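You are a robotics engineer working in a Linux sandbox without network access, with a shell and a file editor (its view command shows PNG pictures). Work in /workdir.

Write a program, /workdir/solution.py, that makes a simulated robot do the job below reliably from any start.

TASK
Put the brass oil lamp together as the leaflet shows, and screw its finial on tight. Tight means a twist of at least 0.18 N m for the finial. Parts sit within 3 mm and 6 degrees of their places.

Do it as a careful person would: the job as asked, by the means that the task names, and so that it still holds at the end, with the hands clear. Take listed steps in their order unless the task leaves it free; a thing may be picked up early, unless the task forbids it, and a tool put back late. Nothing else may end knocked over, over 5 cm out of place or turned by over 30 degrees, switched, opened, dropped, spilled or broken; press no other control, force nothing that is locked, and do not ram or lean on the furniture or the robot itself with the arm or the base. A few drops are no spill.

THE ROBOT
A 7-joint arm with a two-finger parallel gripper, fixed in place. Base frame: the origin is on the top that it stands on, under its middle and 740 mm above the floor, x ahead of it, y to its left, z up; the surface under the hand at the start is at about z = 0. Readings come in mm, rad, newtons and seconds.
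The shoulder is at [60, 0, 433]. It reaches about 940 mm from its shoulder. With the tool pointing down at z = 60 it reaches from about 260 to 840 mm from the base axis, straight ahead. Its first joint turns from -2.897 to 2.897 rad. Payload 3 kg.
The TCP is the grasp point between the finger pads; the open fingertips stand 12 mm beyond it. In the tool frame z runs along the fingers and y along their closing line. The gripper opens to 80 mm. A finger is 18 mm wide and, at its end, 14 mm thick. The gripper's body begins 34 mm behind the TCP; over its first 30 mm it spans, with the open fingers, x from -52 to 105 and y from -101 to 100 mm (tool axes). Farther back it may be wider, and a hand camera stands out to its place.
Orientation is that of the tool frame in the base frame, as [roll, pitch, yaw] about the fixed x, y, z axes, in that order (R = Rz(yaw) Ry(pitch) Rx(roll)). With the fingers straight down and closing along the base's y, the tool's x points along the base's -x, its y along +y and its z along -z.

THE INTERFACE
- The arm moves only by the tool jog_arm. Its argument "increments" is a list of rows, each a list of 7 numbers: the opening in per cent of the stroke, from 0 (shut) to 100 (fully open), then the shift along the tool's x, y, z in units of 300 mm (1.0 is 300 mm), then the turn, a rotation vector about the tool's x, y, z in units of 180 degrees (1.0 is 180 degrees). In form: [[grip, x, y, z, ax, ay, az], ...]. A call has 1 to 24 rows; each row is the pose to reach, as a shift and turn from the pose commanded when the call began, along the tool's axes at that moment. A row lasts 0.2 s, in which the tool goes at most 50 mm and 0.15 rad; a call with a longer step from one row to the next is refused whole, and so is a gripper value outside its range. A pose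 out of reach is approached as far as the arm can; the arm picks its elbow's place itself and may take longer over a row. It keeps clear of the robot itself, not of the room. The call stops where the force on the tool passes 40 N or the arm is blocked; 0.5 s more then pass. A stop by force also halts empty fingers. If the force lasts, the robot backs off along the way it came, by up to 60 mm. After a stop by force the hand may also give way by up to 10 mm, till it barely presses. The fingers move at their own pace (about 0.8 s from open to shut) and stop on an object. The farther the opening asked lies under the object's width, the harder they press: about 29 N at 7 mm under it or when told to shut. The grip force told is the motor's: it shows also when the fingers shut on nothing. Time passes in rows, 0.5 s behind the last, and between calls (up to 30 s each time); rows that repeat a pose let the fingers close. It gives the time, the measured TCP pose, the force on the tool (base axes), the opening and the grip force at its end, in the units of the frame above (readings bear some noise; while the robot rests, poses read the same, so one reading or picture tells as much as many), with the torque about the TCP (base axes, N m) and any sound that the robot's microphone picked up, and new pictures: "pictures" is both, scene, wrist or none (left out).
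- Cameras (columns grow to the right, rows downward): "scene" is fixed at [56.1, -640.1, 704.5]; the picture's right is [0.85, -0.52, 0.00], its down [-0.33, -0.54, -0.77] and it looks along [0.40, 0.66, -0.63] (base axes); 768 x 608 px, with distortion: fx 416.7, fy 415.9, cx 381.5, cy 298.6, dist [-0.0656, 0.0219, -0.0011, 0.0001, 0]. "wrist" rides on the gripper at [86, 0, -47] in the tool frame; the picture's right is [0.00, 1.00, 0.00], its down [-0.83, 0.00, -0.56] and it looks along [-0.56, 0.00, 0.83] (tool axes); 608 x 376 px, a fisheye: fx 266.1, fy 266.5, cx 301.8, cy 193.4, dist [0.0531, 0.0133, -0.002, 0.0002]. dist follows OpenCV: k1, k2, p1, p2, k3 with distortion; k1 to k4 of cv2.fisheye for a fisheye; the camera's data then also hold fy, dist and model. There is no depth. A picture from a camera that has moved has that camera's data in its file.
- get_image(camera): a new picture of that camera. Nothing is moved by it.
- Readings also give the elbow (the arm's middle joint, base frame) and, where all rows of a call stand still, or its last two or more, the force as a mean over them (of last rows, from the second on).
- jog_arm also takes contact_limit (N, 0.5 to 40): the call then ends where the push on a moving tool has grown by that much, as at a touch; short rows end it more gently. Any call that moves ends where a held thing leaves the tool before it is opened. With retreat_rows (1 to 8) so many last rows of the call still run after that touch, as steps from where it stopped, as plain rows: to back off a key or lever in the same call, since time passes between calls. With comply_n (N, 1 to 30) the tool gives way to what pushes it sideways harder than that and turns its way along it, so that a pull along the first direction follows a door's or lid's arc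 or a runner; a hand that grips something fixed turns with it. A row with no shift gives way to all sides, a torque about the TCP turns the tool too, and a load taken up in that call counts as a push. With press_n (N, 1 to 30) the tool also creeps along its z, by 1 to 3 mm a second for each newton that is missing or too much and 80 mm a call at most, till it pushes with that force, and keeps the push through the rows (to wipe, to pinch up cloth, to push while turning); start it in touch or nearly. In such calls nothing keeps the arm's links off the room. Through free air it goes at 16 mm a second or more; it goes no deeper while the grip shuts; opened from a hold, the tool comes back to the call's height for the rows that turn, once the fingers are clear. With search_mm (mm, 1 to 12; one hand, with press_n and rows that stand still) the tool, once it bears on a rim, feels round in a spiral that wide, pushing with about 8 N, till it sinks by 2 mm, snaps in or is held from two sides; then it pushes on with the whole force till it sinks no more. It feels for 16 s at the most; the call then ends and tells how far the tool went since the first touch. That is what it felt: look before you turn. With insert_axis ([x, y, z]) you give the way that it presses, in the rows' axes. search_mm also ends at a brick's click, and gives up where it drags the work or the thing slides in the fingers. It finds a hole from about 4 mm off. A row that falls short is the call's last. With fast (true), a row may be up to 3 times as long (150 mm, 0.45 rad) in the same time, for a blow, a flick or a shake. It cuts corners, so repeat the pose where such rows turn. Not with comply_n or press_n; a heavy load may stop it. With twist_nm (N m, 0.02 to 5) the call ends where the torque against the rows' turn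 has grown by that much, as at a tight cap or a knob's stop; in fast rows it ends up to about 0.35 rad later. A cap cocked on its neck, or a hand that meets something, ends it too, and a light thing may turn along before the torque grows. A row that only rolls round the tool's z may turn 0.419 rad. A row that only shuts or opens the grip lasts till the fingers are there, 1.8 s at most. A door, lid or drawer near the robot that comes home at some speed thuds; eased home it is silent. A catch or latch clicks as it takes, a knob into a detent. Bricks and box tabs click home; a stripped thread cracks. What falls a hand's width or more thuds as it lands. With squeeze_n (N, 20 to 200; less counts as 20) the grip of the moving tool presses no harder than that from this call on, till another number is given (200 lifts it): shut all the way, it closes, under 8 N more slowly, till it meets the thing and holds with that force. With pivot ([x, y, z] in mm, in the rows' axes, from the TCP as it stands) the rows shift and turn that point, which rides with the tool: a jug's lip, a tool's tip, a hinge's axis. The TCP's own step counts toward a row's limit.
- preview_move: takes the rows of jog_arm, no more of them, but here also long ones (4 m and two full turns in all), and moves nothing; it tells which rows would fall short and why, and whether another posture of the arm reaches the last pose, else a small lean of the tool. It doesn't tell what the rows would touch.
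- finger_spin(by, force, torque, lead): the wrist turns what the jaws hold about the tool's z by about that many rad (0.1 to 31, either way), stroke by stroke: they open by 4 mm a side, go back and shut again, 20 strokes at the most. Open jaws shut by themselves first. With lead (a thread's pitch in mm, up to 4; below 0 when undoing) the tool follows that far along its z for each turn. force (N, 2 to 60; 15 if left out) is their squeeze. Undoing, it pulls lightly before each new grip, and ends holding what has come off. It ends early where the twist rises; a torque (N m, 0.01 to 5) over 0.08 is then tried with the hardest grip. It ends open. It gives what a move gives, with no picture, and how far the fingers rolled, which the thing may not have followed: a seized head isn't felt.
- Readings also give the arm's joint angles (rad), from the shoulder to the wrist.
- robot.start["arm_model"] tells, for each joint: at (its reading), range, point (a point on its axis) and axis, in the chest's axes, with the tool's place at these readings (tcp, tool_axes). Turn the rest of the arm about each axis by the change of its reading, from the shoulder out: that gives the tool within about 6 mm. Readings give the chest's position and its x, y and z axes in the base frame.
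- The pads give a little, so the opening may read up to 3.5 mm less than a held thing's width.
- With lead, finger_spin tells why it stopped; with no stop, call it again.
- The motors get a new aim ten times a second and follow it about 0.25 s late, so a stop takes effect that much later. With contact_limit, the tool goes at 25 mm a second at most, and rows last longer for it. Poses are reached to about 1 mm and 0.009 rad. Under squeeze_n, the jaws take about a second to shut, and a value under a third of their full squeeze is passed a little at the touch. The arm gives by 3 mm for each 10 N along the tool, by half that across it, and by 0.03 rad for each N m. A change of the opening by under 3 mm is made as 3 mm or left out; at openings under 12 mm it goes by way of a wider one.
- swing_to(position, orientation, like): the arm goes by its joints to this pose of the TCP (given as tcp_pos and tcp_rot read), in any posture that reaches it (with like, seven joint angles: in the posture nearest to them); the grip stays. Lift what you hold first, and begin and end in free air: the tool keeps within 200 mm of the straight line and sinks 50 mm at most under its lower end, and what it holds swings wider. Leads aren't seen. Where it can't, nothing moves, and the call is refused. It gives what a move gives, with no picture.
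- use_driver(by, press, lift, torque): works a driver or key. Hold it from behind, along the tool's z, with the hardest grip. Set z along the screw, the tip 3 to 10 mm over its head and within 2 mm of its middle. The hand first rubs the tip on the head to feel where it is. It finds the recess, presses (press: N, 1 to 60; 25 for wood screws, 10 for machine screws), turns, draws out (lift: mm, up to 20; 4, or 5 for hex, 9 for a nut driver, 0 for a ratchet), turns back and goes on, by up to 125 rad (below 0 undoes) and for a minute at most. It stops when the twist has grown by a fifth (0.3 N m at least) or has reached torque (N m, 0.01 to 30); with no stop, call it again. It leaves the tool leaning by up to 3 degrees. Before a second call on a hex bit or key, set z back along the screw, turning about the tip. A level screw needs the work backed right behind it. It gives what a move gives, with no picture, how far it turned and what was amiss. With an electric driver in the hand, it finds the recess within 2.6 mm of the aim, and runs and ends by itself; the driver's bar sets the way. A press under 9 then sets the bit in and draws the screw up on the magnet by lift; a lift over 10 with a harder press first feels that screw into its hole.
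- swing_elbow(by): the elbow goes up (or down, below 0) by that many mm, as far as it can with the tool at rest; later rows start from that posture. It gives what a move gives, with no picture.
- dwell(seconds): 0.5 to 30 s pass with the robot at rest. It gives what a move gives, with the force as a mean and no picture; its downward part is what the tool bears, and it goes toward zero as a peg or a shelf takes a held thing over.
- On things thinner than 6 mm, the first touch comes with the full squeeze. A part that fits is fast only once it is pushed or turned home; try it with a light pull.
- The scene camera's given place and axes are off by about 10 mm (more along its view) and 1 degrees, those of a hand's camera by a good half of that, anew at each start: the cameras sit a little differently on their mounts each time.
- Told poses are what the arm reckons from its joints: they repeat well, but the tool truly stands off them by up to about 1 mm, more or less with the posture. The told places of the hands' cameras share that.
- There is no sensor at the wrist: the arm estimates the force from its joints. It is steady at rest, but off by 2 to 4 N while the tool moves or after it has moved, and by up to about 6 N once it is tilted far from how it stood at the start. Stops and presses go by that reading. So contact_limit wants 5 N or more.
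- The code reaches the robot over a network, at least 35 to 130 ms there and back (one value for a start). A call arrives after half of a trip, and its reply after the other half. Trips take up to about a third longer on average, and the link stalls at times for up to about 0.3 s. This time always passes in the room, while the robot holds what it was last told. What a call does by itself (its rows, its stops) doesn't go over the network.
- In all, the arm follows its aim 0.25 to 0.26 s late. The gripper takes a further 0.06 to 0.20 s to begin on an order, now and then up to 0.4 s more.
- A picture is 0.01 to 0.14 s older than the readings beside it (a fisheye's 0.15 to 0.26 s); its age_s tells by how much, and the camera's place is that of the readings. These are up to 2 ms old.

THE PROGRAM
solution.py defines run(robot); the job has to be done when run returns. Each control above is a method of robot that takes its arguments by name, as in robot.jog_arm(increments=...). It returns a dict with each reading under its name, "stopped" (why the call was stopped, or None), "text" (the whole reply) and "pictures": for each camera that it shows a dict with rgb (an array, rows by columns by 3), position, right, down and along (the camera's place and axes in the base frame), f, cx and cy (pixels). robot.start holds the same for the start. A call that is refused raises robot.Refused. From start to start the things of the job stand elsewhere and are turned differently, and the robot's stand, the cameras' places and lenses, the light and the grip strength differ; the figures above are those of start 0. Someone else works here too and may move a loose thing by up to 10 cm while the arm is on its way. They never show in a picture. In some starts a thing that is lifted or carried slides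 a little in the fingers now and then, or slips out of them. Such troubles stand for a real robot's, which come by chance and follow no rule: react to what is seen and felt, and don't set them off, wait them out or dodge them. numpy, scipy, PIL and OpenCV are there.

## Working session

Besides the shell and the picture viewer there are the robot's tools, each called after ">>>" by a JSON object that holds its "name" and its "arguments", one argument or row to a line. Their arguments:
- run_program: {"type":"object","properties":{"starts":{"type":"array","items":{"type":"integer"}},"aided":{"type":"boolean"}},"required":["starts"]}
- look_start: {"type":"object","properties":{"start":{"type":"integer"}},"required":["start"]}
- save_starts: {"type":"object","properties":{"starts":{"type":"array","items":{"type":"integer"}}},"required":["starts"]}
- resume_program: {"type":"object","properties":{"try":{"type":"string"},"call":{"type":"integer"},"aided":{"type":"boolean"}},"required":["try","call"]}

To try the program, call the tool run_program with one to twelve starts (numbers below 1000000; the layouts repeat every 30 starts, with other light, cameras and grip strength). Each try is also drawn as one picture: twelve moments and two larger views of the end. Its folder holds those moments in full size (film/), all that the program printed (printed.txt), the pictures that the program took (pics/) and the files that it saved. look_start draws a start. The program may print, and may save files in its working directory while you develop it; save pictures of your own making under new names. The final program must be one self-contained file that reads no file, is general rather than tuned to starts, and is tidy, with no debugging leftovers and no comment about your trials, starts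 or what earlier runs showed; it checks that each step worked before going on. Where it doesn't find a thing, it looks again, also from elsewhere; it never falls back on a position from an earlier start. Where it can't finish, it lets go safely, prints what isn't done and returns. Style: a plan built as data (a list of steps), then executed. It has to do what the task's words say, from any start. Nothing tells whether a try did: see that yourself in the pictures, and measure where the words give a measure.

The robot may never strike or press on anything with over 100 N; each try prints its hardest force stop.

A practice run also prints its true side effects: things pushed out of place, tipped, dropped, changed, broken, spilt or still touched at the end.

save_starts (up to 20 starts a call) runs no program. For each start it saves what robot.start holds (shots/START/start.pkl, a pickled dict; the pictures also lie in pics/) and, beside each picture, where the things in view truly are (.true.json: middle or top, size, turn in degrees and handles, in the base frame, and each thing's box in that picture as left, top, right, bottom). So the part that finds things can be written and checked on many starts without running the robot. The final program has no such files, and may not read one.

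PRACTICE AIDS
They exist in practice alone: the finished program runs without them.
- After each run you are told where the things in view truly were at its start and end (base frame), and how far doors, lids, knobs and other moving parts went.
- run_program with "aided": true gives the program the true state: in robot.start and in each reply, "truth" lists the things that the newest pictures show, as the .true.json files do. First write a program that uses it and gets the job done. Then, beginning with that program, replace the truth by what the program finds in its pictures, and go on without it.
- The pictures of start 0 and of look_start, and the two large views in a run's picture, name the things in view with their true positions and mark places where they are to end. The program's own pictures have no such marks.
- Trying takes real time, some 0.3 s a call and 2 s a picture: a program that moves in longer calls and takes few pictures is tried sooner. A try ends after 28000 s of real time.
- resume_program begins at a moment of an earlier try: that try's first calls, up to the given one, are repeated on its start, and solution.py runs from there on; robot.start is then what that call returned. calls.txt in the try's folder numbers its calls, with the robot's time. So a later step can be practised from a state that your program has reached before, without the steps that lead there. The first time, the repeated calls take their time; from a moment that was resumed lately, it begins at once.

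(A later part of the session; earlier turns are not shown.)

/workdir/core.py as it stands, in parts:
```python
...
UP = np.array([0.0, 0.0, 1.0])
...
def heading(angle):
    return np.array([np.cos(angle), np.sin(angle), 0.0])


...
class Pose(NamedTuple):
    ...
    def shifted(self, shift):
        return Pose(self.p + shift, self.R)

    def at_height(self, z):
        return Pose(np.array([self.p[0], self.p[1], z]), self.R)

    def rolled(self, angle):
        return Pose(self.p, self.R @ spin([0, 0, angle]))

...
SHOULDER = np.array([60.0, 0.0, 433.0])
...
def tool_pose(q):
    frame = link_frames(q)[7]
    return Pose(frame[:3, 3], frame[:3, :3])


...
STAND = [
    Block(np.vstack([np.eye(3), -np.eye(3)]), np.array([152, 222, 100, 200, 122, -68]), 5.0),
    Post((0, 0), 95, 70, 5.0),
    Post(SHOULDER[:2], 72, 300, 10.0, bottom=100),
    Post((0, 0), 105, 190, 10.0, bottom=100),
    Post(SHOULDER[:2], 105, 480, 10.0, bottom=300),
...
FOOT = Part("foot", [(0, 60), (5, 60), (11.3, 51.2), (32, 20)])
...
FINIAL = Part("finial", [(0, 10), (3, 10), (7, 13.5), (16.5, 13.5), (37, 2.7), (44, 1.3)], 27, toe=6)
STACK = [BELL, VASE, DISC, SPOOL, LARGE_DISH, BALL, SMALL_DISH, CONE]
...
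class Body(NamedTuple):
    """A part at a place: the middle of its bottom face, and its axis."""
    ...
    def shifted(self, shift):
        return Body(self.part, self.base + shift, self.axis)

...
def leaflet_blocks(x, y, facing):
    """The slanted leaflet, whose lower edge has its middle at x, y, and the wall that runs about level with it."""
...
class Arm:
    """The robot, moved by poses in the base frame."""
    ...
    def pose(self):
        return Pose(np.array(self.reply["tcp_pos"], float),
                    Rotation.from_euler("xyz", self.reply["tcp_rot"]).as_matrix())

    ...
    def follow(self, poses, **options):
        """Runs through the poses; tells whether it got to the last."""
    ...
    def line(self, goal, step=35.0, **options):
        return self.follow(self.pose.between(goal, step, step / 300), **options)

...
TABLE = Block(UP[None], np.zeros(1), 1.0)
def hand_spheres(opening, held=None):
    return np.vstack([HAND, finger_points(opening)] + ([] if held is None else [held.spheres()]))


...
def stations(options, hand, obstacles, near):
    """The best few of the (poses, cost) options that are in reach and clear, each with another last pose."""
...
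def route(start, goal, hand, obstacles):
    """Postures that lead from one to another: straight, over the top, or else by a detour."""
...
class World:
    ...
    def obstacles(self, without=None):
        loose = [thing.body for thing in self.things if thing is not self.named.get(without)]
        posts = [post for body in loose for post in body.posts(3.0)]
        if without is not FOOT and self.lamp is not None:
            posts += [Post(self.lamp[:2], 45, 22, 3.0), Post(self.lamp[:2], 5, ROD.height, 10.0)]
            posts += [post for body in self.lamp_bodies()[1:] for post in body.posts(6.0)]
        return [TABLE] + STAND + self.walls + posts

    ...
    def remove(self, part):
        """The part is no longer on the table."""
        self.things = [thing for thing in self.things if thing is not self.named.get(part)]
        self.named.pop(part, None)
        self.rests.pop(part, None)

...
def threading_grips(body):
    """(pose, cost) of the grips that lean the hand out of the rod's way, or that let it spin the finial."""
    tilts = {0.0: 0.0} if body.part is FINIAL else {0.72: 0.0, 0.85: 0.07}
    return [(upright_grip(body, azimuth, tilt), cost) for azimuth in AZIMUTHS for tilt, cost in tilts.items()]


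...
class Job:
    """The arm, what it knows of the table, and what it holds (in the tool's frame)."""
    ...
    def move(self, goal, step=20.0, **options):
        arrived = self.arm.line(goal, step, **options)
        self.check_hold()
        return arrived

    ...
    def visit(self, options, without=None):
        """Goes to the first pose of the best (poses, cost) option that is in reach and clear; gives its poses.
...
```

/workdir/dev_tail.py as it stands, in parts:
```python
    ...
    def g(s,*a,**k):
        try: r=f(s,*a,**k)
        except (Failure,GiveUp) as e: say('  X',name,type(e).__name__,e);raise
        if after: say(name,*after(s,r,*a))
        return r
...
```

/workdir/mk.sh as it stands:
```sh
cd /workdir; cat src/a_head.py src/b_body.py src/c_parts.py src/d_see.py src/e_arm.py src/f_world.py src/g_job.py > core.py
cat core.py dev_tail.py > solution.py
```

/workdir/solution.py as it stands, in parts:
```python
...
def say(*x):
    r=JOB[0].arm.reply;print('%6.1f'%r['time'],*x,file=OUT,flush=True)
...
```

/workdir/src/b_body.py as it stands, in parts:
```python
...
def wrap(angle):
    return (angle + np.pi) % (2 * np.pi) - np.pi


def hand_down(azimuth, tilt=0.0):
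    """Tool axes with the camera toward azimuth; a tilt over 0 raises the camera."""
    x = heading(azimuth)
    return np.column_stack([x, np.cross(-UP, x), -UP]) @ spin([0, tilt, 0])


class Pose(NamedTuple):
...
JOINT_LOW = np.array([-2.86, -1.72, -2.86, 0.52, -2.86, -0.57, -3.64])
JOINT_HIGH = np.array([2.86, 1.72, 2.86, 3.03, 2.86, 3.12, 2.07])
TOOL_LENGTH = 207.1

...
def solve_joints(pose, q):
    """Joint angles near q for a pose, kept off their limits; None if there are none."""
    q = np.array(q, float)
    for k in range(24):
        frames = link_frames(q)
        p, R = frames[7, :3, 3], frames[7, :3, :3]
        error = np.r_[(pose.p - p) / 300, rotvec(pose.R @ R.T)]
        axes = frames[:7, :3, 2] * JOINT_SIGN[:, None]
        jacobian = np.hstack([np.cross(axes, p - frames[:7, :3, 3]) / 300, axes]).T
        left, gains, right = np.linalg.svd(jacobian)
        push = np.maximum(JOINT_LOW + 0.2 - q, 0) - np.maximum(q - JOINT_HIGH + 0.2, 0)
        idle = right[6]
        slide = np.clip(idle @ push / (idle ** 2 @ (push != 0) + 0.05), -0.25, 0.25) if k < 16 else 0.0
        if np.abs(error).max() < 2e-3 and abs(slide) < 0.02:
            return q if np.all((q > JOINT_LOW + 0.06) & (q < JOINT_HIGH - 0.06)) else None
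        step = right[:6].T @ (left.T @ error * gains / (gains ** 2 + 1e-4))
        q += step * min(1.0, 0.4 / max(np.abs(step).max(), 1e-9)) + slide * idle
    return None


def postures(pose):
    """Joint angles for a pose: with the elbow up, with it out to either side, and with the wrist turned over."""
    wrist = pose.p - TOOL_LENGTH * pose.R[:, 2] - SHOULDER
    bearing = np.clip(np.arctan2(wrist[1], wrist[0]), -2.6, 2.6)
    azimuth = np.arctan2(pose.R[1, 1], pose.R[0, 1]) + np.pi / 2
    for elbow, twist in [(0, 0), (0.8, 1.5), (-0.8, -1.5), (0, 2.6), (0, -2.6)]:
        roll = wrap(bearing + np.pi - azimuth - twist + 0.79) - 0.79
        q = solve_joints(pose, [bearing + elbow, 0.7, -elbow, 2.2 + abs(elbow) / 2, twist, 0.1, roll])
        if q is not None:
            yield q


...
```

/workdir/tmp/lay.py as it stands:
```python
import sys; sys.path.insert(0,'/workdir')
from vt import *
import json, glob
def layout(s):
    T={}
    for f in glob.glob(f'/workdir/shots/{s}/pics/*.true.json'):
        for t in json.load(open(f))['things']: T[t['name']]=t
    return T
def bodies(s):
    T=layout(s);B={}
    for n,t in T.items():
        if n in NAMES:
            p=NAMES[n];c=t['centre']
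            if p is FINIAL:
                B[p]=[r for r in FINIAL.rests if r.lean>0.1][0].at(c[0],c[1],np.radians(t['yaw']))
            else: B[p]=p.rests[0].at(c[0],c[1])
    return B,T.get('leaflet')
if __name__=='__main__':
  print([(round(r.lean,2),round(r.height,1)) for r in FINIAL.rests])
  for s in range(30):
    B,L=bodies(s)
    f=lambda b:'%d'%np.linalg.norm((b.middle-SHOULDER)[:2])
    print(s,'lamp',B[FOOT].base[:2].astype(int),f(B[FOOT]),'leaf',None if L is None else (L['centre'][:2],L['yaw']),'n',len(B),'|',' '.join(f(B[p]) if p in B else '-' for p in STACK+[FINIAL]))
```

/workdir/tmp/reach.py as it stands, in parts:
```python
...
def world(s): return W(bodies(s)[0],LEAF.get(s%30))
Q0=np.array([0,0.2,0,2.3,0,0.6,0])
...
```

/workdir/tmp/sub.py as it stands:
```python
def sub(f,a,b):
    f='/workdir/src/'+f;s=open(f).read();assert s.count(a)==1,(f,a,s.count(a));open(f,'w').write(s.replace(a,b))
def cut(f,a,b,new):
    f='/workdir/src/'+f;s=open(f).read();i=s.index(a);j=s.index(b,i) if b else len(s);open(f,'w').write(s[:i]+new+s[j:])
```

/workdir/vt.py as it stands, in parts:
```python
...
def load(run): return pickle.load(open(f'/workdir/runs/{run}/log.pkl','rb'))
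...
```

>>> {"name": "run_program", "arguments": {
  "starts": [1,2,3,5,22,26],
  "aided": true
}}

```text
start 1: the program ran to its end; ended at 714 s after 296 calls; force stops 0; side effects: none; picture: runs/027_start1/film.png
truly, at the start (base frame, mm): lamp foot middle [406.0, 127.0, 103.0], turned 25.0 degrees; bell piece middle [570.0, 56.0, 9.0], turned 18.0 degrees; vase piece middle [530.0, 247.0, 15.0], turned 139.0 degrees; disc piece middle [681.0, 38.0, 6.0], turned 0.0 degrees; spool piece middle [471.0, 294.0, 12.0], turned 114.0 degrees; large oil dish middle [691.0, 271.0, 13.0], turned -6.0 degrees; ball piece middle [279.0, 108.0, 10.0], turned 99.0 degrees; small oil dish middle [348.0, 281.0, 11.0], turned 170.0 degrees; cone piece middle [710.0, 100.0, 6.0], turned 33.0 degrees; finial middle [204.0, 109.0, 14.0], turned -128.0 degrees; leaflet middle [424.0, 460.0, 133.0], turned -5.0 degrees
truly, at the end (base frame, mm): lamp foot middle [406.0, 127.0, 103.0], turned 25.0 degrees; bell piece middle [406.0, 127.0, 41.0], turned 18.0 degrees; vase piece middle [406.0, 126.0, 65.0], turned 148.0 degrees; disc piece middle [406.0, 127.0, 86.0], turned -40.0 degrees; large oil dish middle [406.0, 127.0, 129.0], turned 54.0 degrees; ball piece middle [407.0, 127.0, 152.0], turned -142.0 degrees; small oil dish middle [407.0, 127.0, 173.0], turned 8.0 degrees; cone piece middle [407.0, 127.0, 190.0], turned -28.0 degrees; finial middle [406.0, 127.0, 218.0], turned -119.0 degrees; leaflet middle [424.0, 460.0, 133.0], turned -5.0 degrees
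The lamp is put together and its finial is tight.

start 2: the program ran to its end; ended at 1042 s after 502 calls; force stops 2, the hardest at 40 N; side effects: none; picture: runs/027_start2/film.png
truly, at the start (base frame, mm): lamp foot middle [295.0, 228.0, 103.0], turned -8.0 degrees; bell piece middle [170.0, 165.0, 9.0], turned -98.0 degrees; vase piece middle [303.0, 551.0, 15.0], turned -122.0 degrees; disc piece middle [188.0, 37.0, 6.0], turned -53.0 degrees; spool piece middle [177.0, 461.0, 12.0], turned 18.0 degrees; large oil dish middle [345.0, 18.0, 13.0], turned 33.0 degrees; ball piece middle [184.0, 298.0, 10.0], turned 163.0 degrees; small oil dish middle [100.0, 261.0, 11.0], turned -88.0 degrees; cone piece middle [226.0, -114.0, 6.0], turned -125.0 degrees; finial middle [253.0, 331.0, 14.0], turned 14.0 degrees; leaflet middle [535.0, 333.0, 133.0], turned -94.0 degrees
truly, at the end (base frame, mm): lamp foot middle [296.0, 229.0, 103.0], turned -8.0 degrees; bell piece middle [296.0, 229.0, 41.0], turned -22.0 degrees; vase piece middle [296.0, 229.0, 65.0], turned 132.0 degrees; disc piece middle [296.0, 229.0, 86.0], turned -23.0 degrees; large oil dish middle [296.0, 229.0, 129.0], turned 63.0 degrees; ball piece middle [296.0, 229.0, 152.0], turned 102.0 degrees; small oil dish middle [296.0, 229.0, 173.0], turned -139.0 degrees; cone piece middle [296.0, 229.0, 190.0], turned -58.0 degrees; finial middle [296.0, 229.0, 218.0], turned -129.0 degrees; leaflet middle [535.0, 333.0, 133.0], turned -94.0 degrees
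put the bell on the rod: swing_to was refused: it found no way there; nothing moved
put the spool on the rod: the spool slipped out of the fingers
put the spool on the rod: the spool slipped out of the fingers
put the spool on the rod: the spool does not slide down the rod
put the large dish on the rod: the large dish slipped out of the fingers
start the finial on its thread: swing_to was refused: it found no way there; nothing moved
start the finial on its thread: swing_to was refused: it found no way there; nothing moved
The lamp is put together and its finial is tight.

start 3: the program ran to its end; ended at 724 s after 298 calls; force stops 0; side effects: none; picture: runs/027_start3/film.png
truly, at the start (base frame, mm): lamp foot middle [143.0, -283.0, 103.0], turned 101.0 degrees; bell piece middle [-98.0, -320.0, 9.0], turned 135.0 degrees; vase piece middle [187.0, -529.0, 15.0], turned -94.0 degrees; disc piece middle [33.0, -365.0, 6.0], turned -52.0 degrees; spool piece middle [7.0, -421.0, 12.0], turned -135.0 degrees; large oil dish middle [-263.0, -113.0, 13.0], turned 51.0 degrees; ball piece middle [74.0, -429.0, 10.0], turned -169.0 degrees; small oil dish middle [363.0, -675.0, 11.0], turned -140.0 degrees; cone piece middle [51.0, -497.0, 6.0], turned -22.0 degrees; finial middle [320.0, -320.0, 14.0], turned 58.0 degrees; leaflet middle [-215.0, -501.0, 133.0], turned 136.0 degrees
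truly, at the end (base frame, mm): lamp foot middle [143.0, -283.0, 103.0], turned 101.0 degrees; bell piece middle [143.0, -282.0, 41.0], turned 57.0 degrees; vase piece middle [142.0, -282.0, 65.0], turned -174.0 degrees; disc piece middle [142.0, -282.0, 86.0], turned 28.0 degrees; large oil dish middle [142.0, -283.0, 129.0], turned 71.0 degrees; ball piece middle [142.0, -283.0, 152.0], turned 141.0 degrees; small oil dish middle [143.0, -283.0, 173.0], turned 80.0 degrees; cone piece middle [143.0, -283.0, 190.0], turned -92.0 degrees; finial middle [143.0, -283.0, 218.0], turned 105.0 degrees; leaflet middle [-215.0, -501.0, 133.0], turned 136.0 degrees
The lamp is put together and its finial is tight.

start 5: the program ran to its end; ended at 723 s after 313 calls; force stops 0; side effects: none; picture: runs/027_start5/film.png
truly, at the start (base frame, mm): lamp foot middle [411.0, 189.0, 103.0], turned 158.0 degrees; bell piece middle [674.0, 97.0, 9.0], turned 16.0 degrees; vase piece middle [523.0, 16.0, 15.0], turned -3.0 degrees; disc piece middle [537.0, 168.0, 6.0], turned -14.0 degrees; spool piece middle [253.0, 227.0, 12.0], turned -27.0 degrees; large oil dish middle [651.0, 228.0, 13.0], turned 91.0 degrees; ball piece middle [285.0, 171.0, 10.0], turned -40.0 degrees; small oil dish middle [164.0, 267.0, 11.0], turned 91.0 degrees; cone piece middle [815.0, 159.0, 6.0], turned 121.0 degrees; finial middle [346.0, 29.0, 14.0], turned 13.0 degrees
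truly, at the end (base frame, mm): lamp foot middle [411.0, 189.0, 103.0], turned 158.0 degrees; bell piece middle [410.0, 189.0, 41.0], turned -4.0 degrees; vase piece middle [411.0, 189.0, 65.0], turned -12.0 degrees; disc piece middle [411.0, 189.0, 86.0], turned -44.0 degrees; large oil dish middle [411.0, 188.0, 129.0], turned 41.0 degrees; ball piece middle [411.0, 188.0, 152.0], turned -100.0 degrees; small oil dish middle [410.0, 189.0, 173.0], turned 100.0 degrees; cone piece middle [411.0, 189.0, 190.0], turned -139.0 degrees; finial middle [411.0, 189.0, 218.0], turned 27.0 degrees; leaflet middle [342.0, 457.0, 133.0], turned -2.0 degrees
put the small dish on the rod: the small dish slipped out of the fingers
put the small dish on the rod: the small dish slipped out of the fingers
The lamp is put together and its finial is tight.

start 22: the program ran to its end; ended at 888 s after 403 calls; force stops 0; side effects: none; picture: runs/027_start22/film.png
truly, at the start (base frame, mm): lamp foot middle [13.0, 663.0, 103.0], turned 165.0 degrees; bell piece middle [120.0, 255.0, 9.0], turned -113.0 degrees; vase piece middle [192.0, 502.0, 15.0], turned -163.0 degrees; disc piece middle [107.0, 426.0, 6.0], turned 124.0 degrees; spool piece middle [263.0, 638.0, 12.0], turned -178.0 degrees; large oil dish middle [230.0, 367.0, 13.0], turned -110.0 degrees; ball piece middle [294.0, 747.0, 10.0], turned 19.0 degrees; small oil dish middle [155.0, 660.0, 11.0], turned 133.0 degrees; cone piece middle [7.0, 370.0, 6.0], turned -146.0 degrees; finial middle [446.0, 615.0, 14.0], turned -165.0 degrees
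truly, at the end (base frame, mm): lamp foot middle [13.0, 663.0, 103.0], turned 165.0 degrees; bell piece middle [13.0, 663.0, 41.0], turned 148.0 degrees; vase piece middle [13.0, 663.0, 65.0], turned 88.0 degrees; disc piece middle [13.0, 663.0, 86.0], turned 32.0 degrees; large oil dish middle [13.0, 663.0, 129.0], turned 176.0 degrees; ball piece middle [13.0, 663.0, 152.0], turned -162.0 degrees; small oil dish middle [13.0, 663.0, 173.0], turned 172.0 degrees; cone piece middle [13.0, 663.0, 190.0], turned 173.0 degrees; finial middle [13.0, 663.0, 218.0], turned -28.0 degrees
start the finial on its thread: the fingers did not close on the finial as they should
start the finial on its thread: the finial slipped out of the fingers
start the finial on its thread: the finial slipped out of the fingers
The lamp is put together and its finial is tight.

start 26: the program ran to its end; ended at 589 s after 317 calls; force stops 1, the hardest at 40 N; side effects: none; picture: runs/027_start26/film.png
truly, at the start (base frame, mm): lamp foot middle [164.0, 304.0, 103.0], turned -31.0 degrees; bell piece middle [171.0, 142.0, 9.0], turned -97.0 degrees; vase piece middle [354.0, 480.0, 15.0], turned -164.0 degrees; disc piece middle [338.0, 51.0, 6.0], turned -92.0 degrees; spool piece middle [42.0, 466.0, 12.0], turned -81.0 degrees; large oil dish middle [345.0, 160.0, 13.0], turned -24.0 degrees; ball piece middle [216.0, 425.0, 10.0], turned -71.0 degrees; small oil dish middle [378.0, 366.0, 11.0], turned -4.0 degrees; cone piece middle [427.0, -47.0, 6.0], turned -32.0 degrees; finial middle [121.0, 443.0, 14.0], turned -138.0 degrees
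truly, at the end (base frame, mm): lamp foot middle [164.0, 305.0, 103.0], turned -31.0 degrees; bell piece middle [164.0, 304.0, 41.0], turned -48.0 degrees; large oil dish middle [165.0, 305.0, 129.0], turned 5.0 degrees; small oil dish middle [165.0, 305.0, 173.0], turned -64.0 degrees; cone piece middle [165.0, 305.0, 190.0], turned 108.0 degrees; finial middle [164.0, 305.0, 223.0], turned 93.0 degrees; leaflet middle [556.0, 317.0, 133.0], turned -96.0 degrees
screw the finial tight: swing_to was refused: it found no way there; nothing moved
screw the finial tight: swing_to was refused: it found no way there; nothing moved
screw the finial tight: swing_to was refused: it found no way there; nothing moved
screw the finial tight: swing_to was refused: it found no way there; nothing moved
screw the finial tight: swing_to was refused: it found no way there; nothing moved
screw the finial tight: swing_to was refused: it found no way there; nothing moved
Stopped, as it did not work in 6 attempts. Not done: screw the finial tight
```

```bash
cd /workdir; for s in 2 26; do echo == $s; grep -E " X |  ! " runs/027_start$s/trace.txt | grep -v "finger_spin\|X visit\|X check\|put_down>move\|torque grew" | cut -c1-215 | awk '{k=$3$4$5; c[k]++; if (c[k]<=3) print}' | head -40; done; grep -c ok tmp/var1.txt; grep FAIL tmp/var1.txt | cut -c1-70
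```

```text
== 2
  32.1   ! detour 5
  37.4   ! swing off True [ 0.9  0.1  0.1  2.8 -0.2 -0.1  0.4] [ 0.9  0.1  0.2  2.8  0.  -0.1  0.3]
  39.0   ! refused swing_to was refused: it found no way there; nothing moved
  40.3   ! refused swing_to was refused: it found no way there; nothing moved
  41.3   ! refused swing_to was refused: it found no way there; nothing moved
  41.3   X travel Failure swing_to was refused: it found no way there; nothing moved
  41.3   X take Failure swing_to was refused: it found no way there; nothing moved
  42.3   ! detour 3
  56.6   ! detour 3
 146.9   ! preview thread>fetch>take>visit [ 0.3  0.4 -0.   2.8 -0.   0.8 -0. ] would fall short: row 2 (row 2: the arm would meet the robot's body; short by 6.0 mm and 0.0 rad; no clear posture reaches the last pos
 206.3   ! jog_arm thread>fetch>take>leave>move tcp [157.1 497.   61.3] gap 0.0 F [-0.2, 0.3, 1.4] stopped in row 6: the held thing left the tool; the commanded pose is now the measured one  
 208.1   X take Failure the spool slipped out of the fingers
 245.3   ! swing_to thread>enter>sight>visit>travel tcp [246.8 508.5 146.7] gap 0.0 F [2.9, 1.1, 2.9] the held thing left the tool; the commanded pose is now the measured one thud 
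 245.3   ! swing off False [0.7 0.2 0.  2.3 0.  1.3 0. ] [ 1.2  0.8 -0.   1.6  0.   1.5 -0. ]
 246.7   X travel Failure the spool slipped out of the fingers
 246.7   X sight Failure the spool slipped out of the fingers
 246.7   X enter Failure the spool slipped out of the fingers
 359.4   ! jog_arm thread>move tcp [296.8 230.2 209.5] gap 23.1 F [0.9, 1.6, 2.0] stopped in row 3: the force on the tool changed by as much as was asked; the commanded pose now lies on the ro  
 360.4   ! jog_arm thread>move tcp [296.8 230.2 209.5] gap 23.1 F [0.4, 1.1, 1.9] stopped in row 2: the force on the tool changed by as much as was asked; the commanded pose now lies on the ro  
 401.5   ! jog_arm thread>move tcp [295.9 227.8 208.2] gap 23.1 F [1.9, 0.9, -0.9] stopped in row 4: the force on the tool changed by as much as was asked; the commanded pose now lies on the ro  
 420.7   ! detour 3
 439.7   ! jog_arm thread>fetch>take>leave>move tcp [372.   -5.2  62.5] gap 0.0 F [0.6, -0.6, -1.3] stopped in row 5: the held thing left the tool; the commanded pose is now the measured one  
 441.0   X take Failure the large dish slipped out of the fingers
 449.6   ! swing off True [ 0.5  0.   0.1  2.4  0.1  1.  -2.9] [ 0.3  0.   0.3  2.4  0.1  1.  -2.9]
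 484.1   ! jog_arm thread>enter>move tcp [296.  229.1 230.4] gap 21.4 F [1.3, 0.9, -2.7] stopped in row 9: the force on the tool changed by as much as was asked; the commanded pose now lies on the ro  
 706.6   X travel Failure swing_to was refused: it found no way there; nothing moved
 706.6   X sight Failure swing_to was refused: it found no way there; nothing moved
 706.6   X enter Failure swing_to was refused: it found no way there; nothing moved
 744.0   X travel Failure swing_to was refused: it found no way there; nothing moved
 744.0   X sight Failure swing_to was refused: it found no way there; nothing moved
 744.0   X enter Failure swing_to was refused: it found no way there; nothing moved
 786.2   ! jog_arm start_thread>enter tcp [295.9 227.7 220.5] gap 26.5 F [-1.2, 1.2, 0.4] stopped in row 3: it sank and bears again, or is held from two sides; the commanded pose is now the measured o  
 869.7   ! jog_arm screw_tight tcp [300.6 223.9 213.3] gap 27.3 F [-5.6, -4.8, -2.7] stopped in row 3: the arm was blocked (hand on something outside); the commanded pose is now the measured one  
== 26
 406.4   ! detour 4
 525.8   ! jog_arm start_thread>enter tcp [163.1 305.2 219.7] gap 26.1 F [-1.4, 0.2, 1.9] stopped in row 3: it sank and bears again, or is held from two sides; the commanded pose is now the measured o  
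 576.7   ! refused swing_to was refused: it found no way there; nothing moved
 577.9   ! refused swing_to was refused: it found no way there; nothing moved
 578.8   ! refused swing_to was refused: it found no way there; nothing moved
 578.8   X travel Failure swing_to was refused: it found no way there; nothing moved
 582.0   X travel Failure swing_to was refused: it found no way there; nothing moved
 584.2   X travel Failure swing_to was refused: it found no way there; nothing moved
59
136 FAIL put the cone on the rod bam com coe com coe com coe com coe c
152 FAIL put the ball on the rod bam bae bam bae bam bae bam bae bam b
```

```bash
cd /workdir && grep -v "  pic \|    close" runs/027_start2/trace.txt | awk '$1>690' | cut -c1-230 | grep -v "X visit\|X travel\|X sight\|X enter"; echo; grep -v "  pic \|    close" runs/027_start26/trace.txt | awk '$1>500 && $1<581' | cut -c1-230; grep -n "force stop\|40 N" runs/027_start{2,26}/{trace,calls}.txt | cut -c1-250 | head; tail -12 runs/027_start26/calls.txt | cut -c1-260
```

```text
 699.4 take finial threading_grips True q [ 1.   0.4  0.   2.4 -0.   0.3  0. ] tilt 0.00 gap 26.5 N 42.9
 705.7   ! refused swing_to was refused: it found no way there; nothing moved
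 706.6   ! refused swing_to was refused: it found no way there; nothing moved
 706.6   ! refused swing_to was refused: it found no way there; nothing moved
 706.6 sits_at finial False real 732 q [-0.9  1.2  1.7  2.8 -1.3  1.3 -0.7]
 718.0   ! jog_arm start_thread>fetch>put_down>move tcp [228.9 427.8  17.9] gap 26.5 F [-0.7, -0.4, -0.1] stopped in row 9: the force on the tool changed by as much as was asked; the commanded pose now lies on the ro  
 721.6 put_down [('finial', array([229.3, 427.3,  22. ]), array([0., 0., 1.]))]
 736.6 take finial threading_grips True q [ 1.2  0.4  0.   2.5 -0.   0.3 -1.8] tilt 0.00 gap 26.5 N 43.1
 743.1   ! refused swing_to was refused: it found no way there; nothing moved
 744.0   ! refused swing_to was refused: it found no way there; nothing moved
 744.0   ! refused swing_to was refused: it found no way there; nothing moved
 744.0 sits_at finial False real 772 q [-0.9  1.2  1.7  2.8 -1.3  1.3 -0.7]
 752.8   ! jog_arm start_thread>fetch>put_down>move tcp [228.4 427.1  27. ] gap 25.2 F [-0.5, 0.1, -0.2] stopped in row 6: the force on the tool passed its limit at 40 N (the readings are from after the stop); the c  
 754.2   ! jog_arm start_thread>fetch>put_down>move tcp [228.5 427.   27. ] gap 25.2 F [-0.4, 0.2, 0.5] stopped in row 4: the force on the tool changed by as much as was asked; the commanded pose now lies on the ro  
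 757.5 put_down [('finial', array([228.8, 426.9,  22. ]), array([0., 0., 1.]))]
 773.6 take finial threading_grips True q [ 1.2  0.4 -0.   2.5  0.   0.3  0.7] tilt -0.00 gap 26.5 N 43.3
 776.9 sight lamp [295.4 228.2   0. ] [0.4 0.2] q [ 0.7 -0.2 -0.1  2.9 -0.   0.5  1.1]
 786.2   ! jog_arm start_thread>enter tcp [295.9 227.7 220.5] gap 26.5 F [-1.2, 1.2, 0.4] stopped in row 3: it sank and bears again, or is held from two sides; the commanded pose is now the measured o  
 786.2 enter [  1.   -0.9 201.6]
 813.5   ! finger_spin start_thread tcp [295.3 227.9 219.9] gap 41.8 F [-0.8, 0.0, -0.9]   6.004
 822.8     height finial 6.5 [   6.5 1128.5 1241. ] [295.0, 228.0, 223.0]
 822.8 sits_at finial True real 876 q [ 0.6  0.   0.   2.4  0.1  1.  -2.9]
 866.0   ! finger_spin screw_tight tcp [299.3 225.5 221.1] gap 26.7 F [-8.6, -2.7, 0.7] the force on the tool passed its limit at 40 N (the readings are from after the stop); the commanded pose is n  8.622
 868.6   before 156.0 -8.0
 869.7   ! jog_arm screw_tight tcp [300.6 223.9 213.3] gap 27.3 F [-5.6, -4.8, -2.7] stopped in row 3: the arm was blocked (hand on something outside); the commanded pose is now the measured one  
 875.2   wrench False (127.0, -8.0)
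 883.6   wrench False (95.0, -8.0)
 890.9   wrench False (61.0, -8.0)
 898.9   wrench False (26.0, -8.0)
 901.2   ! detour 3
 967.1   ! finger_spin screw_tight tcp [296.2 229.2 216.1] gap 41.6 F [-1.3, -0.6, 0.2]   13.998
1006.5   ! finger_spin screw_tight tcp [296.2 229.3 214.2] gap 41.6 F [-1.0, -0.4, 0.0] the twist at the wrist rose to the torque asked for  6.126
1011.9   ! jog_arm screw_tight tcp [296.2 229.2 213.7] gap 26.5 F [0.5, 0.2, 0.4] stopped in row 2: the torque grew by the amount asked; the commanded pose is now the measured one  
1014.0   wrench True (-98.0, -8.0)
1017.7   ! jog_arm screw_tight tcp [296.2 229.1 214.5] gap 26.5 F [2.5, 0.6, 0.4] stopped in row 3: the torque grew by the amount asked; the commanded pose is now the measured one  
1019.6   wrench True (-115.0, -8.0)
1023.7   ! jog_arm screw_tight tcp [296.5 229.3 214.3] gap 26.2 F [-0.5, -0.5, 0.3] stopped in row 2: the torque grew by the amount asked; the commanded pose is now the measured one  
1025.8   wrench True (-123.0, -8.0)
1032.7   wrench False (-129.0, -8.0)
1041.9     height finial 0.0 [  0. 907. 955.] [296.0, 229.0, 218.0]
1041.9 sits_at finial True real 1239 q [ 0.5  0.   0.2  2.4  0.1  1.  -2.9]

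 509.3 take finial threading_grips True q [ 1.6  0.5  0.   2.3 -0.   0.4  0. ] tilt 0.01 gap 26.4 N 21.2
 515.6 sight lamp [163.7 304.9   0. ] [-0.3  0.9] q [-0.5  1.   1.7  2.8 -1.2  1.1 -0.3]
 525.8   ! jog_arm start_thread>enter tcp [163.1 305.2 219.7] gap 26.1 F [-1.4, 0.2, 1.9] stopped in row 3: it sank and bears again, or is held from two sides; the commanded pose is now the measured o  
 525.8 enter [ -0.1   0.3 201.9]
 557.4   ! finger_spin start_thread tcp [164.6 306.9 220.1] gap 41.2 F [0.4, 0.7, 0.4] the force on the tool passed its limit at 40 N (the readings are from after the stop); the commanded pose is n  6.004
 568.6     height finial 5.0 [   5. 1059. 1173.] [164.0, 305.0, 223.0]
 568.6 sits_at finial True real 624 q [ 0.8  0.   0.2  2.4  0.1  1.  -2.9]
 576.7   ! refused swing_to was refused: it found no way there; nothing moved
 577.9   ! refused swing_to was refused: it found no way there; nothing moved
 578.8   ! refused swing_to was refused: it found no way there; nothing moved
 578.8   X travel Failure swing_to was refused: it found no way there; nothing moved
 578.8   X visit Failure swing_to was refused: it found no way there; nothing moved
 579.8   ! refused swing_to was refused: it found no way there; nothing moved
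runs/027_start2/trace.txt:284: 752.8   ! jog_arm start_thread>fetch>put_down>move tcp [228.4 427.1  27. ] gap 25.2 F [-0.5, 0.1, -0.2] stopped in row 6: the force on the tool passed its limit at 40 N (the readings are from after the stop); the c  
runs/027_start2/trace.txt:305: 866.0   ! finger_spin screw_tight tcp [299.3 225.5 221.1] gap 26.7 F [-8.6, -2.7, 0.7] the force on the tool passed its limit at 40 N (the readings are from after the stop); the commanded pose is n  8.622
runs/027_start26/trace.txt:180: 557.4   ! finger_spin start_thread tcp [164.6 306.9 220.1] gap 41.2 F [0.4, 0.7, 0.4] the force on the tool passed its limit at 40 N (the readings are from after the stop); the commanded pose is n  6.004
288 576.7 s swing_to
289 577.9 s swing_to
290 578.8 s swing_to
291 579.8 s jog_arm
292 581.2 s swing_to
293 582.0 s swing_to
294 583.0 s jog_arm
295 584.2 s swing_to
296 585.3 s jog_arm
297 586.5 s swing_to
298 587.5 s jog_arm
299 588.9 s jog_arm
```

```bash
cd /workdir && python3 - <<'EOF'
import pickle,numpy as np
np.set_printoptions(precision=2,suppress=True,linewidth=200)
for s in (2,3,26):
    log=pickle.load(open(f'runs/027_start{s}/log.pkl','rb'))
    for i,(tag,r,d) in enumerate(log):
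        if tag.startswith('screw') or tag.startswith('start_thread>enter'): print(s,i,r['time'],tag[:30],np.array(r['tcp_pos']),np.array(r['tcp_rot']),np.array(r['joint angles']))
EOF
grep -v "  pic \|    close" runs/027_start3/trace.txt | awk '$1>480' | cut -c1-200 | head -30; ls runs/027_start2/film
```

```text
2 95 776.9 start_thread>enter>sight [365.9 185.1 247.2] [-3.14 -0.    2.62] [ 0.66 -0.19 -0.13  2.86 -0.05  0.48  1.1 ]
2 97 868.6 screw_tight [301.9 224.6 214.3] [-3.12  0.01 -1.07] [-1.2   0.51  1.68  2.87 -1.06  0.58 -0.6 ]
2 98 875.2 screw_tight [295.7 221.8 212.9] [-3.13  0.01 -1.53] [-1.26  0.42  1.76  2.9  -0.95  0.51 -0.21]
2 99 883.6 screw_tight [305.3 222.8 216.1] [-3.13  0.   -1.07] [-1.27  0.41  1.77  2.88 -0.91  0.51 -0.71]
2 100 890.9 screw_tight [303.5 226.4 213.9] [-3.11  0.01 -1.07] [-1.27  0.36  1.79  2.89 -0.88  0.45 -0.71]
2 101 898.9 screw_tight [299.5 222.6 213.1] [-3.12  0.01 -1.07] [-1.29  0.36  1.81  2.9  -0.87  0.46 -0.73]
2 102 1014.0 screw_tight [295.9 229.1 213.6] [-3.14 -0.01 -2.69] [ 0.31 -0.15  0.52  2.94  0.21  0.36  0.18]
2 103 1019.6 screw_tight [296.2 229.1 214.5] [-3.13 -0.01 -2.99] [ 0.28 -0.16  0.56  2.94  0.23  0.36  0.46]
2 104 1025.8 screw_tight [296.5 229.3 214.3] [-3.13 -0.01 -2.72] [ 0.32 -0.15  0.51  2.94  0.2   0.35  0.21]
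2 105 1032.7 screw_tight [296.2 229.2 214.1] [-3.13 -0.01  3.09] [ 0.26 -0.16  0.58  2.94  0.24  0.36  0.66]
3 57 486.1 start_thread>enter>sight [ 134.6 -366.   246.4] [-3.14  0.    1.4 ] [ 0.4   1.42 -1.63  2.68  1.45  1.46 -0.54]
3 59 686.7 screw_tight [ 142.2 -283.   213.8] [ 3.13 -0.02 -0.01] [ 0.75  0.84 -1.67  2.94  1.33  0.88  1.  ]
3 60 693.1 screw_tight [ 142.2 -283.2  214. ] [ 3.13 -0.01  0.51] [ 0.76  0.78 -1.69  2.94  1.28  0.83  0.5 ]
3 61 699.0 screw_tight [ 141.9 -283.1  213.9] [ 3.13 -0.02  0.16] [ 0.75  0.81 -1.68  2.94  1.31  0.86  0.84]
3 62 704.9 screw_tight [ 142.5 -283.1  214. ] [ 3.13 -0.01  0.56] [ 0.76  0.77 -1.7   2.95  1.28  0.81  0.46]
3 63 710.4 screw_tight [ 142.6 -282.9  213.9] [ 3.12 -0.    0.5 ] [ 0.77  0.78 -1.69  2.95  1.29  0.81  0.52]
26 66 515.6 start_thread>enter>sight [ 98.6 337.8 246.6] [-3.14 -0.01 -0.53] [-0.47  0.97  1.7   2.8  -1.23  1.06 -0.33]
 486.1 sight lamp [ 142.5 -283.3    0. ] [-0.5 -0.3] q [ 0.4  1.4 -1.6  2.7  1.4  1.5 -0.5]
 495.9   ! jog_arm start_thread>enter tcp [ 142.6 -282.8  219.5] gap 26.3 F [1.6, 0.8, -0.3] stopped in row 3: it sank and bears again, or is held from two sides; the commanded pose is now the measure
 495.9 enter [ -0.1   0.8 201.9]
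 524.2   ! finger_spin start_thread tcp [ 142.9 -283.1  218.7] gap 41.4 F [0.3, -0.3, -0.2]   6.004
 536.2     height finial 6.0 [   6.  1173.5 1229. ] [143.0, -283.0, 223.0]
 536.2 sits_at finial True real 569 q [-1.5 -0.1  0.   2.5  0.1  1.  -2.9]
 602.1   ! finger_spin screw_tight tcp [ 142.5 -282.9  216.3] gap 41.8 F [0.7, -1.4, -0.4]   13.998
 655.0   ! finger_spin screw_tight tcp [ 142.9 -282.4  213.4] gap 41.8 F [0.4, -0.1, -0.1]   13.998
 684.9   ! finger_spin screw_tight tcp [ 142.2 -282.8  212.9] gap 41.4 F [1.9, -1.1, -0.2] the twist at the wrist rose to the torque asked for  3.979
 686.7   before 125.0 101.0
 691.1   ! jog_arm screw_tight tcp [ 142.2 -283.3  214. ] gap 26.3 F [-0.8, -1.5, 0.8] stopped in row 2: the torque grew by the amount asked; the commanded pose is now the measured one  
 693.1   wrench True (131.0, 101.0)
 697.0   ! jog_arm screw_tight tcp [ 141.9 -283.1  213.9] gap 26.3 F [-0.2, -0.5, 2.4] stopped in row 3: the torque grew by the amount asked; the commanded pose is now the measured one  
 699.0   wrench True (111.0, 101.0)
 702.9   ! jog_arm screw_tight tcp [ 142.5 -283.1  214.1] gap 26.3 F [0.0, -1.0, 0.9] stopped in row 2: the torque grew by the amount asked; the commanded pose is now the measured one  
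 704.9   wrench True (109.0, 101.0)
 708.4   ! jog_arm screw_tight tcp [ 142.6 -283.   214. ] gap 26.3 F [1.0, -1.2, 0.2] stopped in row 2: the torque grew by the amount asked; the commanded pose is now the measured one  
 710.4   wrench True (105.0, 101.0)
 724.0     height finial 0.5 [  0.5 946.  991. ] [143.0, -283.0, 218.0]
 724.0 sits_at finial True real 868 q [-1.5 -0.1  0.   2.5  0.1  1.  -2.9]
00_0s.png
01_45s.png
02_87s.png
03_128s.png
04_186s.png
05_262s.png
06_329s.png
07_453s.png
08_627s.png
09_776s.png
10_913s.png
11_1042s.png
```

```bash
cd /workdir && cat > tmp/rep.py <<'EOF'
import sys; sys.path.insert(0,'/workdir'); sys.path.insert(0,'/workdir/tmp')
from fake import *
log=load('027_start26');q0=np.array(log[-1][1]['joint angles']);print(log[-1][0],q0)
w=world(26)
for q in STACK+[FINIAL]: w.remove(q);w.stacked.append(q)
seated=Body(FINIAL,w.lamp+196*UP);hand=hand_spheres(43)
S=stations([([g.shifted(50*UP),g],c) for g,c in threading_grips(seated)],hand,w.obstacles(FOOT),q0)
for s in S[:10:3]: print(s.q,s.cost)
for q in route(q0,S[0].q,hand,w.obstacles()): print('  ',q,tool_pose(q).p)
log=load('027_start2');e=[e for e in log if 690<e[1]['time']<700][-1];q0=np.array(e[1]['joint angles']);print(e[0],q0)
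EOF
OMP_NUM_THREADS=1 python3 tmp/rep.py; grep -c ok tmp/var1.txt; grep FAIL tmp/var1.txt | cut -c1-70; sed -n 283,290p runs/027_start26/calls.txt; awk '$1>30 && $1<60' runs/027_start2/trace.txt | grep -v "    close" | cut -c1-200
```

```text
is_on_thread>sits_at [ 0.85  0.02  0.21  2.42  0.13  1.04 -2.87]
[-0.76  1.1   1.78  2.85 -1.23  1.18 -2.64] 0.2767336039097291
[-0.76  1.1   1.78  2.85 -1.23  1.18 -2.12] 0.2792974202530476
[-0.76  1.1   1.78  2.85 -1.23  1.18 -1.59] 0.2846027933744464
[-0.76  1.1   1.78  2.85 -1.23  1.18 -1.07] 0.2926497232739256
   [ 0.83 -0.2   0.2   2.23  0.15  1.45 -2.86] [249.62 371.7  440.  ]
   [ 0.11  0.43  1.16  2.33 -0.35  1.46 -2.81] [173.21 325.82 256.72]
   [-0.6   1.05  2.11  2.44 -0.84  1.48 -2.76] [189.45 378.43 439.98]
   [-0.76  1.1   1.78  2.85 -1.23  1.18 -2.64] [164.   304.   263.99]
start_thread>fetch>take [ 1.05  0.78  0.    2.27  0.01  0.09 -0.01]
64
136 FAIL put the cone on the rod bam com coe com coe com coe com coe c
152 FAIL put the ball on the rod bam bae bam bae bam bae bam bae bam b
283 567.8 s swing_to
284 568.6 s jog_arm
285 570.1 s jog_arm
286 572.2 s swing_to
287 574.4 s swing_to
288 576.7 s swing_to
289 577.9 s swing_to
290 578.8 s swing_to
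  32.1   ! detour 5
  37.4   ! swing off True [ 0.9  0.1  0.1  2.8 -0.2 -0.1  0.4] [ 0.9  0.1  0.2  2.8  0.  -0.1  0.3]
  39.0   ! refused swing_to was refused: it found no way there; nothing moved
  40.3   ! refused swing_to was refused: it found no way there; nothing moved
  41.3   ! refused swing_to was refused: it found no way there; nothing moved
  41.3   X travel Failure swing_to was refused: it found no way there; nothing moved
  41.3   X visit Failure swing_to was refused: it found no way there; nothing moved
  41.3   X take Failure swing_to was refused: it found no way there; nothing moved
  41.3 sits_at bell False real 50 q [ 0.3  0.4 -0.   2.9  0.1  0.4  0.3]
  42.3   ! detour 3
  47.3   pic 6 thread>fetch>take tcp [178.4 163.9  65.5] gap 56.1
  49.3   pic 7 thread>fetch>take tcp [179.  164.3  55.7] gap 56.1
  54.7   pic 8 thread>fetch>take tcp [171.9 164.3  16.4] gap 39.1
  56.6 take bell threading_grips True q [0.  0.6 0.5 2.8 0.2 0.4 0.3] tilt 0.72 gap 39.1 N 42.5
  56.6   ! detour 3
```

```bash
cd /workdir && python3 - <<'EOF'
import sys;sys.path.insert(0,'/workdir/tmp')
from sub import *
sub('b_body.py','JOINT_HIGH = np.array([2.86, 1.72, 2.86, 3.03, 2.86, 3.12, 2.07])\n','JOINT_HIGH = np.array([2.86, 1.72, 2.86, 3.0, 2.86, 3.12, 2.07])\nJOINT_SPARE = np.array([0.2, 0.2, 0.2, 0.1, 0.2, 0.2, 0.2])\n')
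sub('b_body.py','np.maximum(JOINT_LOW + 0.2 - q, 0) - np.maximum(q - JOINT_HIGH + 0.2, 0)','np.clip(q, JOINT_LOW + JOINT_SPARE, JOINT_HIGH - JOINT_SPARE) - q')
sub('b_body.py','(idle ** 2 @ (push != 0) + 0.05)','(idle ** 2 @ (push != 0) + 0.01)')
sub('b_body.py','''    for elbow, twist in [(0, 0), (0.8, 1.5), (-0.8, -1.5), (0, 2.6), (0, -2.6)]:
        roll = wrap(bearing + np.pi - azimuth - twist + 0.79) - 0.79
        q = solve_joints(pose, [bearing + elbow, 0.7, -elbow, 2.2 + abs(elbow) / 2, twist, 0.1, roll])
''','''    high = wrist[2] > -80 and np.linalg.norm(wrist) < 400
    elbow = np.array([-1.0, -0.6, 1.1, 2.9, 0.9, 0.7, -0.6] if high else [0.8, 0.7, -0.8, 2.6, 1.5, 0.1, -1.5])
    turned = np.array([0, 0.7, 0, 2.2, 2.6, 0.1, -2.6])
    mirror = np.array([-1, 1, -1, 1, -1, 1, -1])
    for seed in ([0, 0.7, 0, 2.2, 0, 0.1, 0], elbow, elbow * mirror, turned, turned * mirror):
        roll = wrap(bearing + np.pi - azimuth + seed[6] + 0.79) - 0.79
        q = solve_joints(pose, [bearing + seed[0], *seed[1:6], roll])
''')
EOF
sh mk.sh; cat > tmp/ik3.py <<'EOF'
import sys; sys.path.insert(0,'/workdir'); sys.path.insert(0,'/workdir/tmp')
from reach import *
np.set_printoptions(precision=2,suppress=True,linewidth=200)
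for r in (275,285,294,310,321,327,336):
  for z in (214,):
    P=Pose(np.array([60+r,0,z*1.]),hand_down(np.pi));L=list(postures(P))
    print(r,z,len(L),*L[:2], solve_joints(P.shifted(50*UP),L[0]) if L else '')
EOF
OMP_NUM_THREADS=1 python3 tmp/ik3.py
```

```text
275 214 2 [-0.92  0.24  1.06  2.6   2.67 -0.47 -2.59] [ 0.77  0.2  -0.87  2.58 -2.79 -0.45 -3.55] None
285 214 2 [-0.85  0.25  0.98  2.56  2.67 -0.48 -2.6 ] [ 0.71  0.22 -0.81  2.55 -2.79 -0.47 -3.55] None
294 214 4 [-1.13 -1.29  1.57  2.92  1.51  1.3  -0.9 ] [ 1.13 -1.29 -1.57  2.92 -1.51  1.3   0.9 ] [-1.12 -1.52  1.41  2.92  1.4   1.56 -0.9 ]
310 214 3 [-1.15 -0.68  1.46  2.9   1.19  0.74 -0.79] [ 1.15 -0.68 -1.46  2.9  -1.19  0.74  0.79] [-1.02 -0.92  1.26  2.9   1.11  1.01 -0.76]
321 214 2 [-1.12 -0.45  1.38  2.9   0.96  0.55 -0.65] [ 1.12 -0.45 -1.38  2.9  -0.96  0.55  0.65] [-0.94 -0.68  1.14  2.9   0.91  0.8  -0.63]
327 214 2 [-1.13 -0.4   1.36  2.89  0.9   0.51 -0.61] [ 1.13 -0.4  -1.36  2.89 -0.9   0.51  0.61] [-0.92 -0.61  1.11  2.89  0.85  0.76 -0.59]
336 214 3 [ 0.   -0.12 -0.    2.93 -0.    0.33  0.  ] [-1.17 -0.37  1.39  2.87  0.85  0.5  -0.58] [ 0.   -0.31 -0.    2.92 -0.    0.54  0.  ]
```

```bash
cd /workdir && python3 - <<'EOF'
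import sys;sys.path.insert(0,'/workdir/tmp')
from sub import *
sub('b_body.py','2.86, 3.0, 2.86','2.86, 3.01, 2.86')
sub('b_body.py','0.2, 0.1, 0.2','0.2, 0.08, 0.2')
EOF
sh mk.sh; OMP_NUM_THREADS=1 python3 tmp/ik3.py; cat > tmp/exp1.py <<'EOF'

def run(robot):
    np.set_printoptions(precision=2,suppress=True,linewidth=200)
    job=Job(robot);arm=job.arm;w=job.world;w.walls=leaflet_blocks(364.5,338,np.radians(178))
    out=open('exp.txt','w');say=lambda *a:print(*a,file=out,flush=True)
    arm.line(arm.pose.at_height(400))
    _c=Arm.call
    def call(s,c,**k):
        q0=s.joints
        try: r=_c(s,c,**k)
        except Failure as e: say('   refused',q0,np.array(k.get('like')));raise
        if c=='swing_to' and np.abs(s.joints-k['like']).max()>.1: say('   off',np.array(k['like']),s.joints)
        return r
    Arm.call=call
    for r in (294,305,321,327,340):
        try:
            job.visit([([Pose(SHOULDER+400*heading(-.1),hand_down(np.pi+2.6,.25)).at_height(400)],0)])
            seated=Body(FINIAL,np.array([60+r,-20,196.]));job.visited.clear()
            top,grip=job.visit([([g.shifted(50*UP),g],c) for g,c in threading_grips(seated)])
            say(r,'at',arm.joints,'fk',tool_pose(arm.joints).p-arm.pose.p);job.move(grip.shifted(25*UP),10);say('  down',arm.joints)
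            job.move(grip,4,contact_limit=8);say('  grip',arm.joints,arm.pose.p-grip.p)
            for k in range(5):
                here=arm.pose;ok=arm.follow([here.rolled(a) for a in (.3,.6,.3,0)*3]);say('  wiggle',ok,arm.joints,arm.pose.p-grip.p)
            job.move(top)
        except Failure as e: say(r,'failure',e)
EOF
cat core.py tmp/exp1.py > solution.py
```

```text
275 214 2 [-0.92  0.24  1.06  2.6   2.67 -0.47 -2.59] [ 0.77  0.2  -0.87  2.58 -2.79 -0.45 -3.55] None
285 214 2 [-0.85  0.25  0.98  2.56  2.67 -0.48 -2.6 ] [ 0.71  0.22 -0.81  2.55 -2.79 -0.47 -3.55] None
294 214 4 [-1.11 -0.9   1.49  2.94  1.34  0.94 -0.85] [ 1.11 -0.9  -1.49  2.94 -1.34  0.94  0.85] [-1.04 -1.16  1.32  2.93  1.24  1.22 -0.82]
310 214 3 [-1.07 -0.47  1.34  2.93  1.    0.56 -0.67] [ 1.07 -0.47 -1.34  2.93 -1.    0.56  0.67] [-0.91 -0.72  1.13  2.93  0.94  0.83 -0.64]
321 214 2 [-1.09 -0.41  1.33  2.91  0.9   0.51 -0.61] [ 1.09 -0.41 -1.33  2.91 -0.9   0.51  0.61] [-0.9  -0.63  1.09  2.9   0.86  0.77 -0.59]
327 214 2 [-1.12 -0.39  1.35  2.89  0.88  0.5  -0.6 ] [ 1.12 -0.39 -1.35  2.89 -0.88  0.5   0.6 ] [-0.92 -0.61  1.1   2.89  0.84  0.75 -0.58]
336 214 3 [ 0.   -0.12 -0.    2.93 -0.    0.33  0.  ] [-1.17 -0.37  1.39  2.87  0.85  0.5  -0.58] [ 0.   -0.31 -0.    2.92 -0.    0.54  0.  ]
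```

>>> {"name": "run_program", "arguments": {
  "starts": [22]
}}

```text
start 22: the program ran to its end; ended at 2 s after 1 calls; force stops 0; side effects: none; picture: runs/028_start22/film.png
truly, at the start (base frame, mm): lamp foot middle [13.0, 663.0, 103.0], turned 165.0 degrees; bell piece middle [120.0, 255.0, 9.0], turned -113.0 degrees; vase piece middle [192.0, 502.0, 15.0], turned -163.0 degrees; disc piece middle [107.0, 426.0, 6.0], turned 124.0 degrees; spool piece middle [263.0, 638.0, 12.0], turned -178.0 degrees; large oil dish middle [230.0, 367.0, 13.0], turned -110.0 degrees; ball piece middle [294.0, 747.0, 10.0], turned 19.0 degrees; small oil dish middle [155.0, 660.0, 11.0], turned 133.0 degrees; cone piece middle [7.0, 370.0, 6.0], turned -146.0 degrees; finial middle [446.0, 615.0, 14.0], turned -165.0 degrees
truly, at the end (base frame, mm): lamp foot middle [13.0, 663.0, 103.0], turned 165.0 degrees; bell piece middle [120.0, 255.0, 9.0], turned -113.0 degrees; vase piece middle [192.0, 502.0, 15.0], turned -163.0 degrees; disc piece middle [107.0, 426.0, 6.0], turned 124.0 degrees; spool piece middle [263.0, 638.0, 12.0], turned -178.0 degrees; large oil dish middle [230.0, 367.0, 13.0], turned -110.0 degrees; ball piece middle [294.0, 747.0, 10.0], turned 19.0 degrees; small oil dish middle [155.0, 660.0, 11.0], turned 133.0 degrees; cone piece middle [7.0, 370.0, 6.0], turned -146.0 degrees; finial middle [446.0, 615.0, 14.0], turned -165.0 degrees
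```

```bash
cd /workdir && cat $(ls -d runs/*_start22 | tail -1)/exp.txt
```

```text
294 failure no pose for it is in reach and clear
305 failure no pose for it is in reach and clear
321 failure no pose for it is in reach and clear
327 failure no pose for it is in reach and clear
340 failure no pose for it is in reach and clear
```

```bash
cd /workdir && sed -i 's/Pose(SHOULDER+400\*heading(-.1),hand_down(np.pi+2.6,.25)).at_height(400)/Pose(SHOULDER+380*heading(.9),hand_down(np.pi+.9+2.6,-.35)).at_height(380)/' tmp/exp1.py && cat core.py tmp/exp1.py > solution.py && cat > tmp/t.py <<'EOF'
import sys; sys.path.insert(0,'/workdir'); sys.path.insert(0,'/workdir/tmp')
from reach import *
obs=[TABLE]+STAND+leaflet_blocks(364.5,338,np.radians(178));hand=hand_spheres(80)
print(stations([([Pose(SHOULDER+380*heading(.9),hand_down(np.pi+.9+2.6,-.35)).at_height(380)],0)],hand,obs,Q0))
for r in (294,340): print(len(stations([([g.shifted(50*UP),g],c) for g,c in threading_grips(Body(FINIAL,np.array([60+r,-20,196.])))],hand,obs,Q0)))
EOF
OMP_NUM_THREADS=1 python3 tmp/t.py | cut -c1-200
```

```text
[Station(poses=[Pose(p=array([296.21178794, 297.66422566, 380.        ]), R=array([[ 0.87968186,  0.35078323, -0.32110894],
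       [ 0.32951619, -0.93645669, -0.1202828 ],
       [-0.34289781,  0.        , -0.93937271]]))], q=array([ 0.65329763, -0.26164281,  0.16732679,  2.45079043,  0.20165859,
        1.27368355, -2.78268936]), cost=np.float64(0.048179688142279777))]
32
36
```

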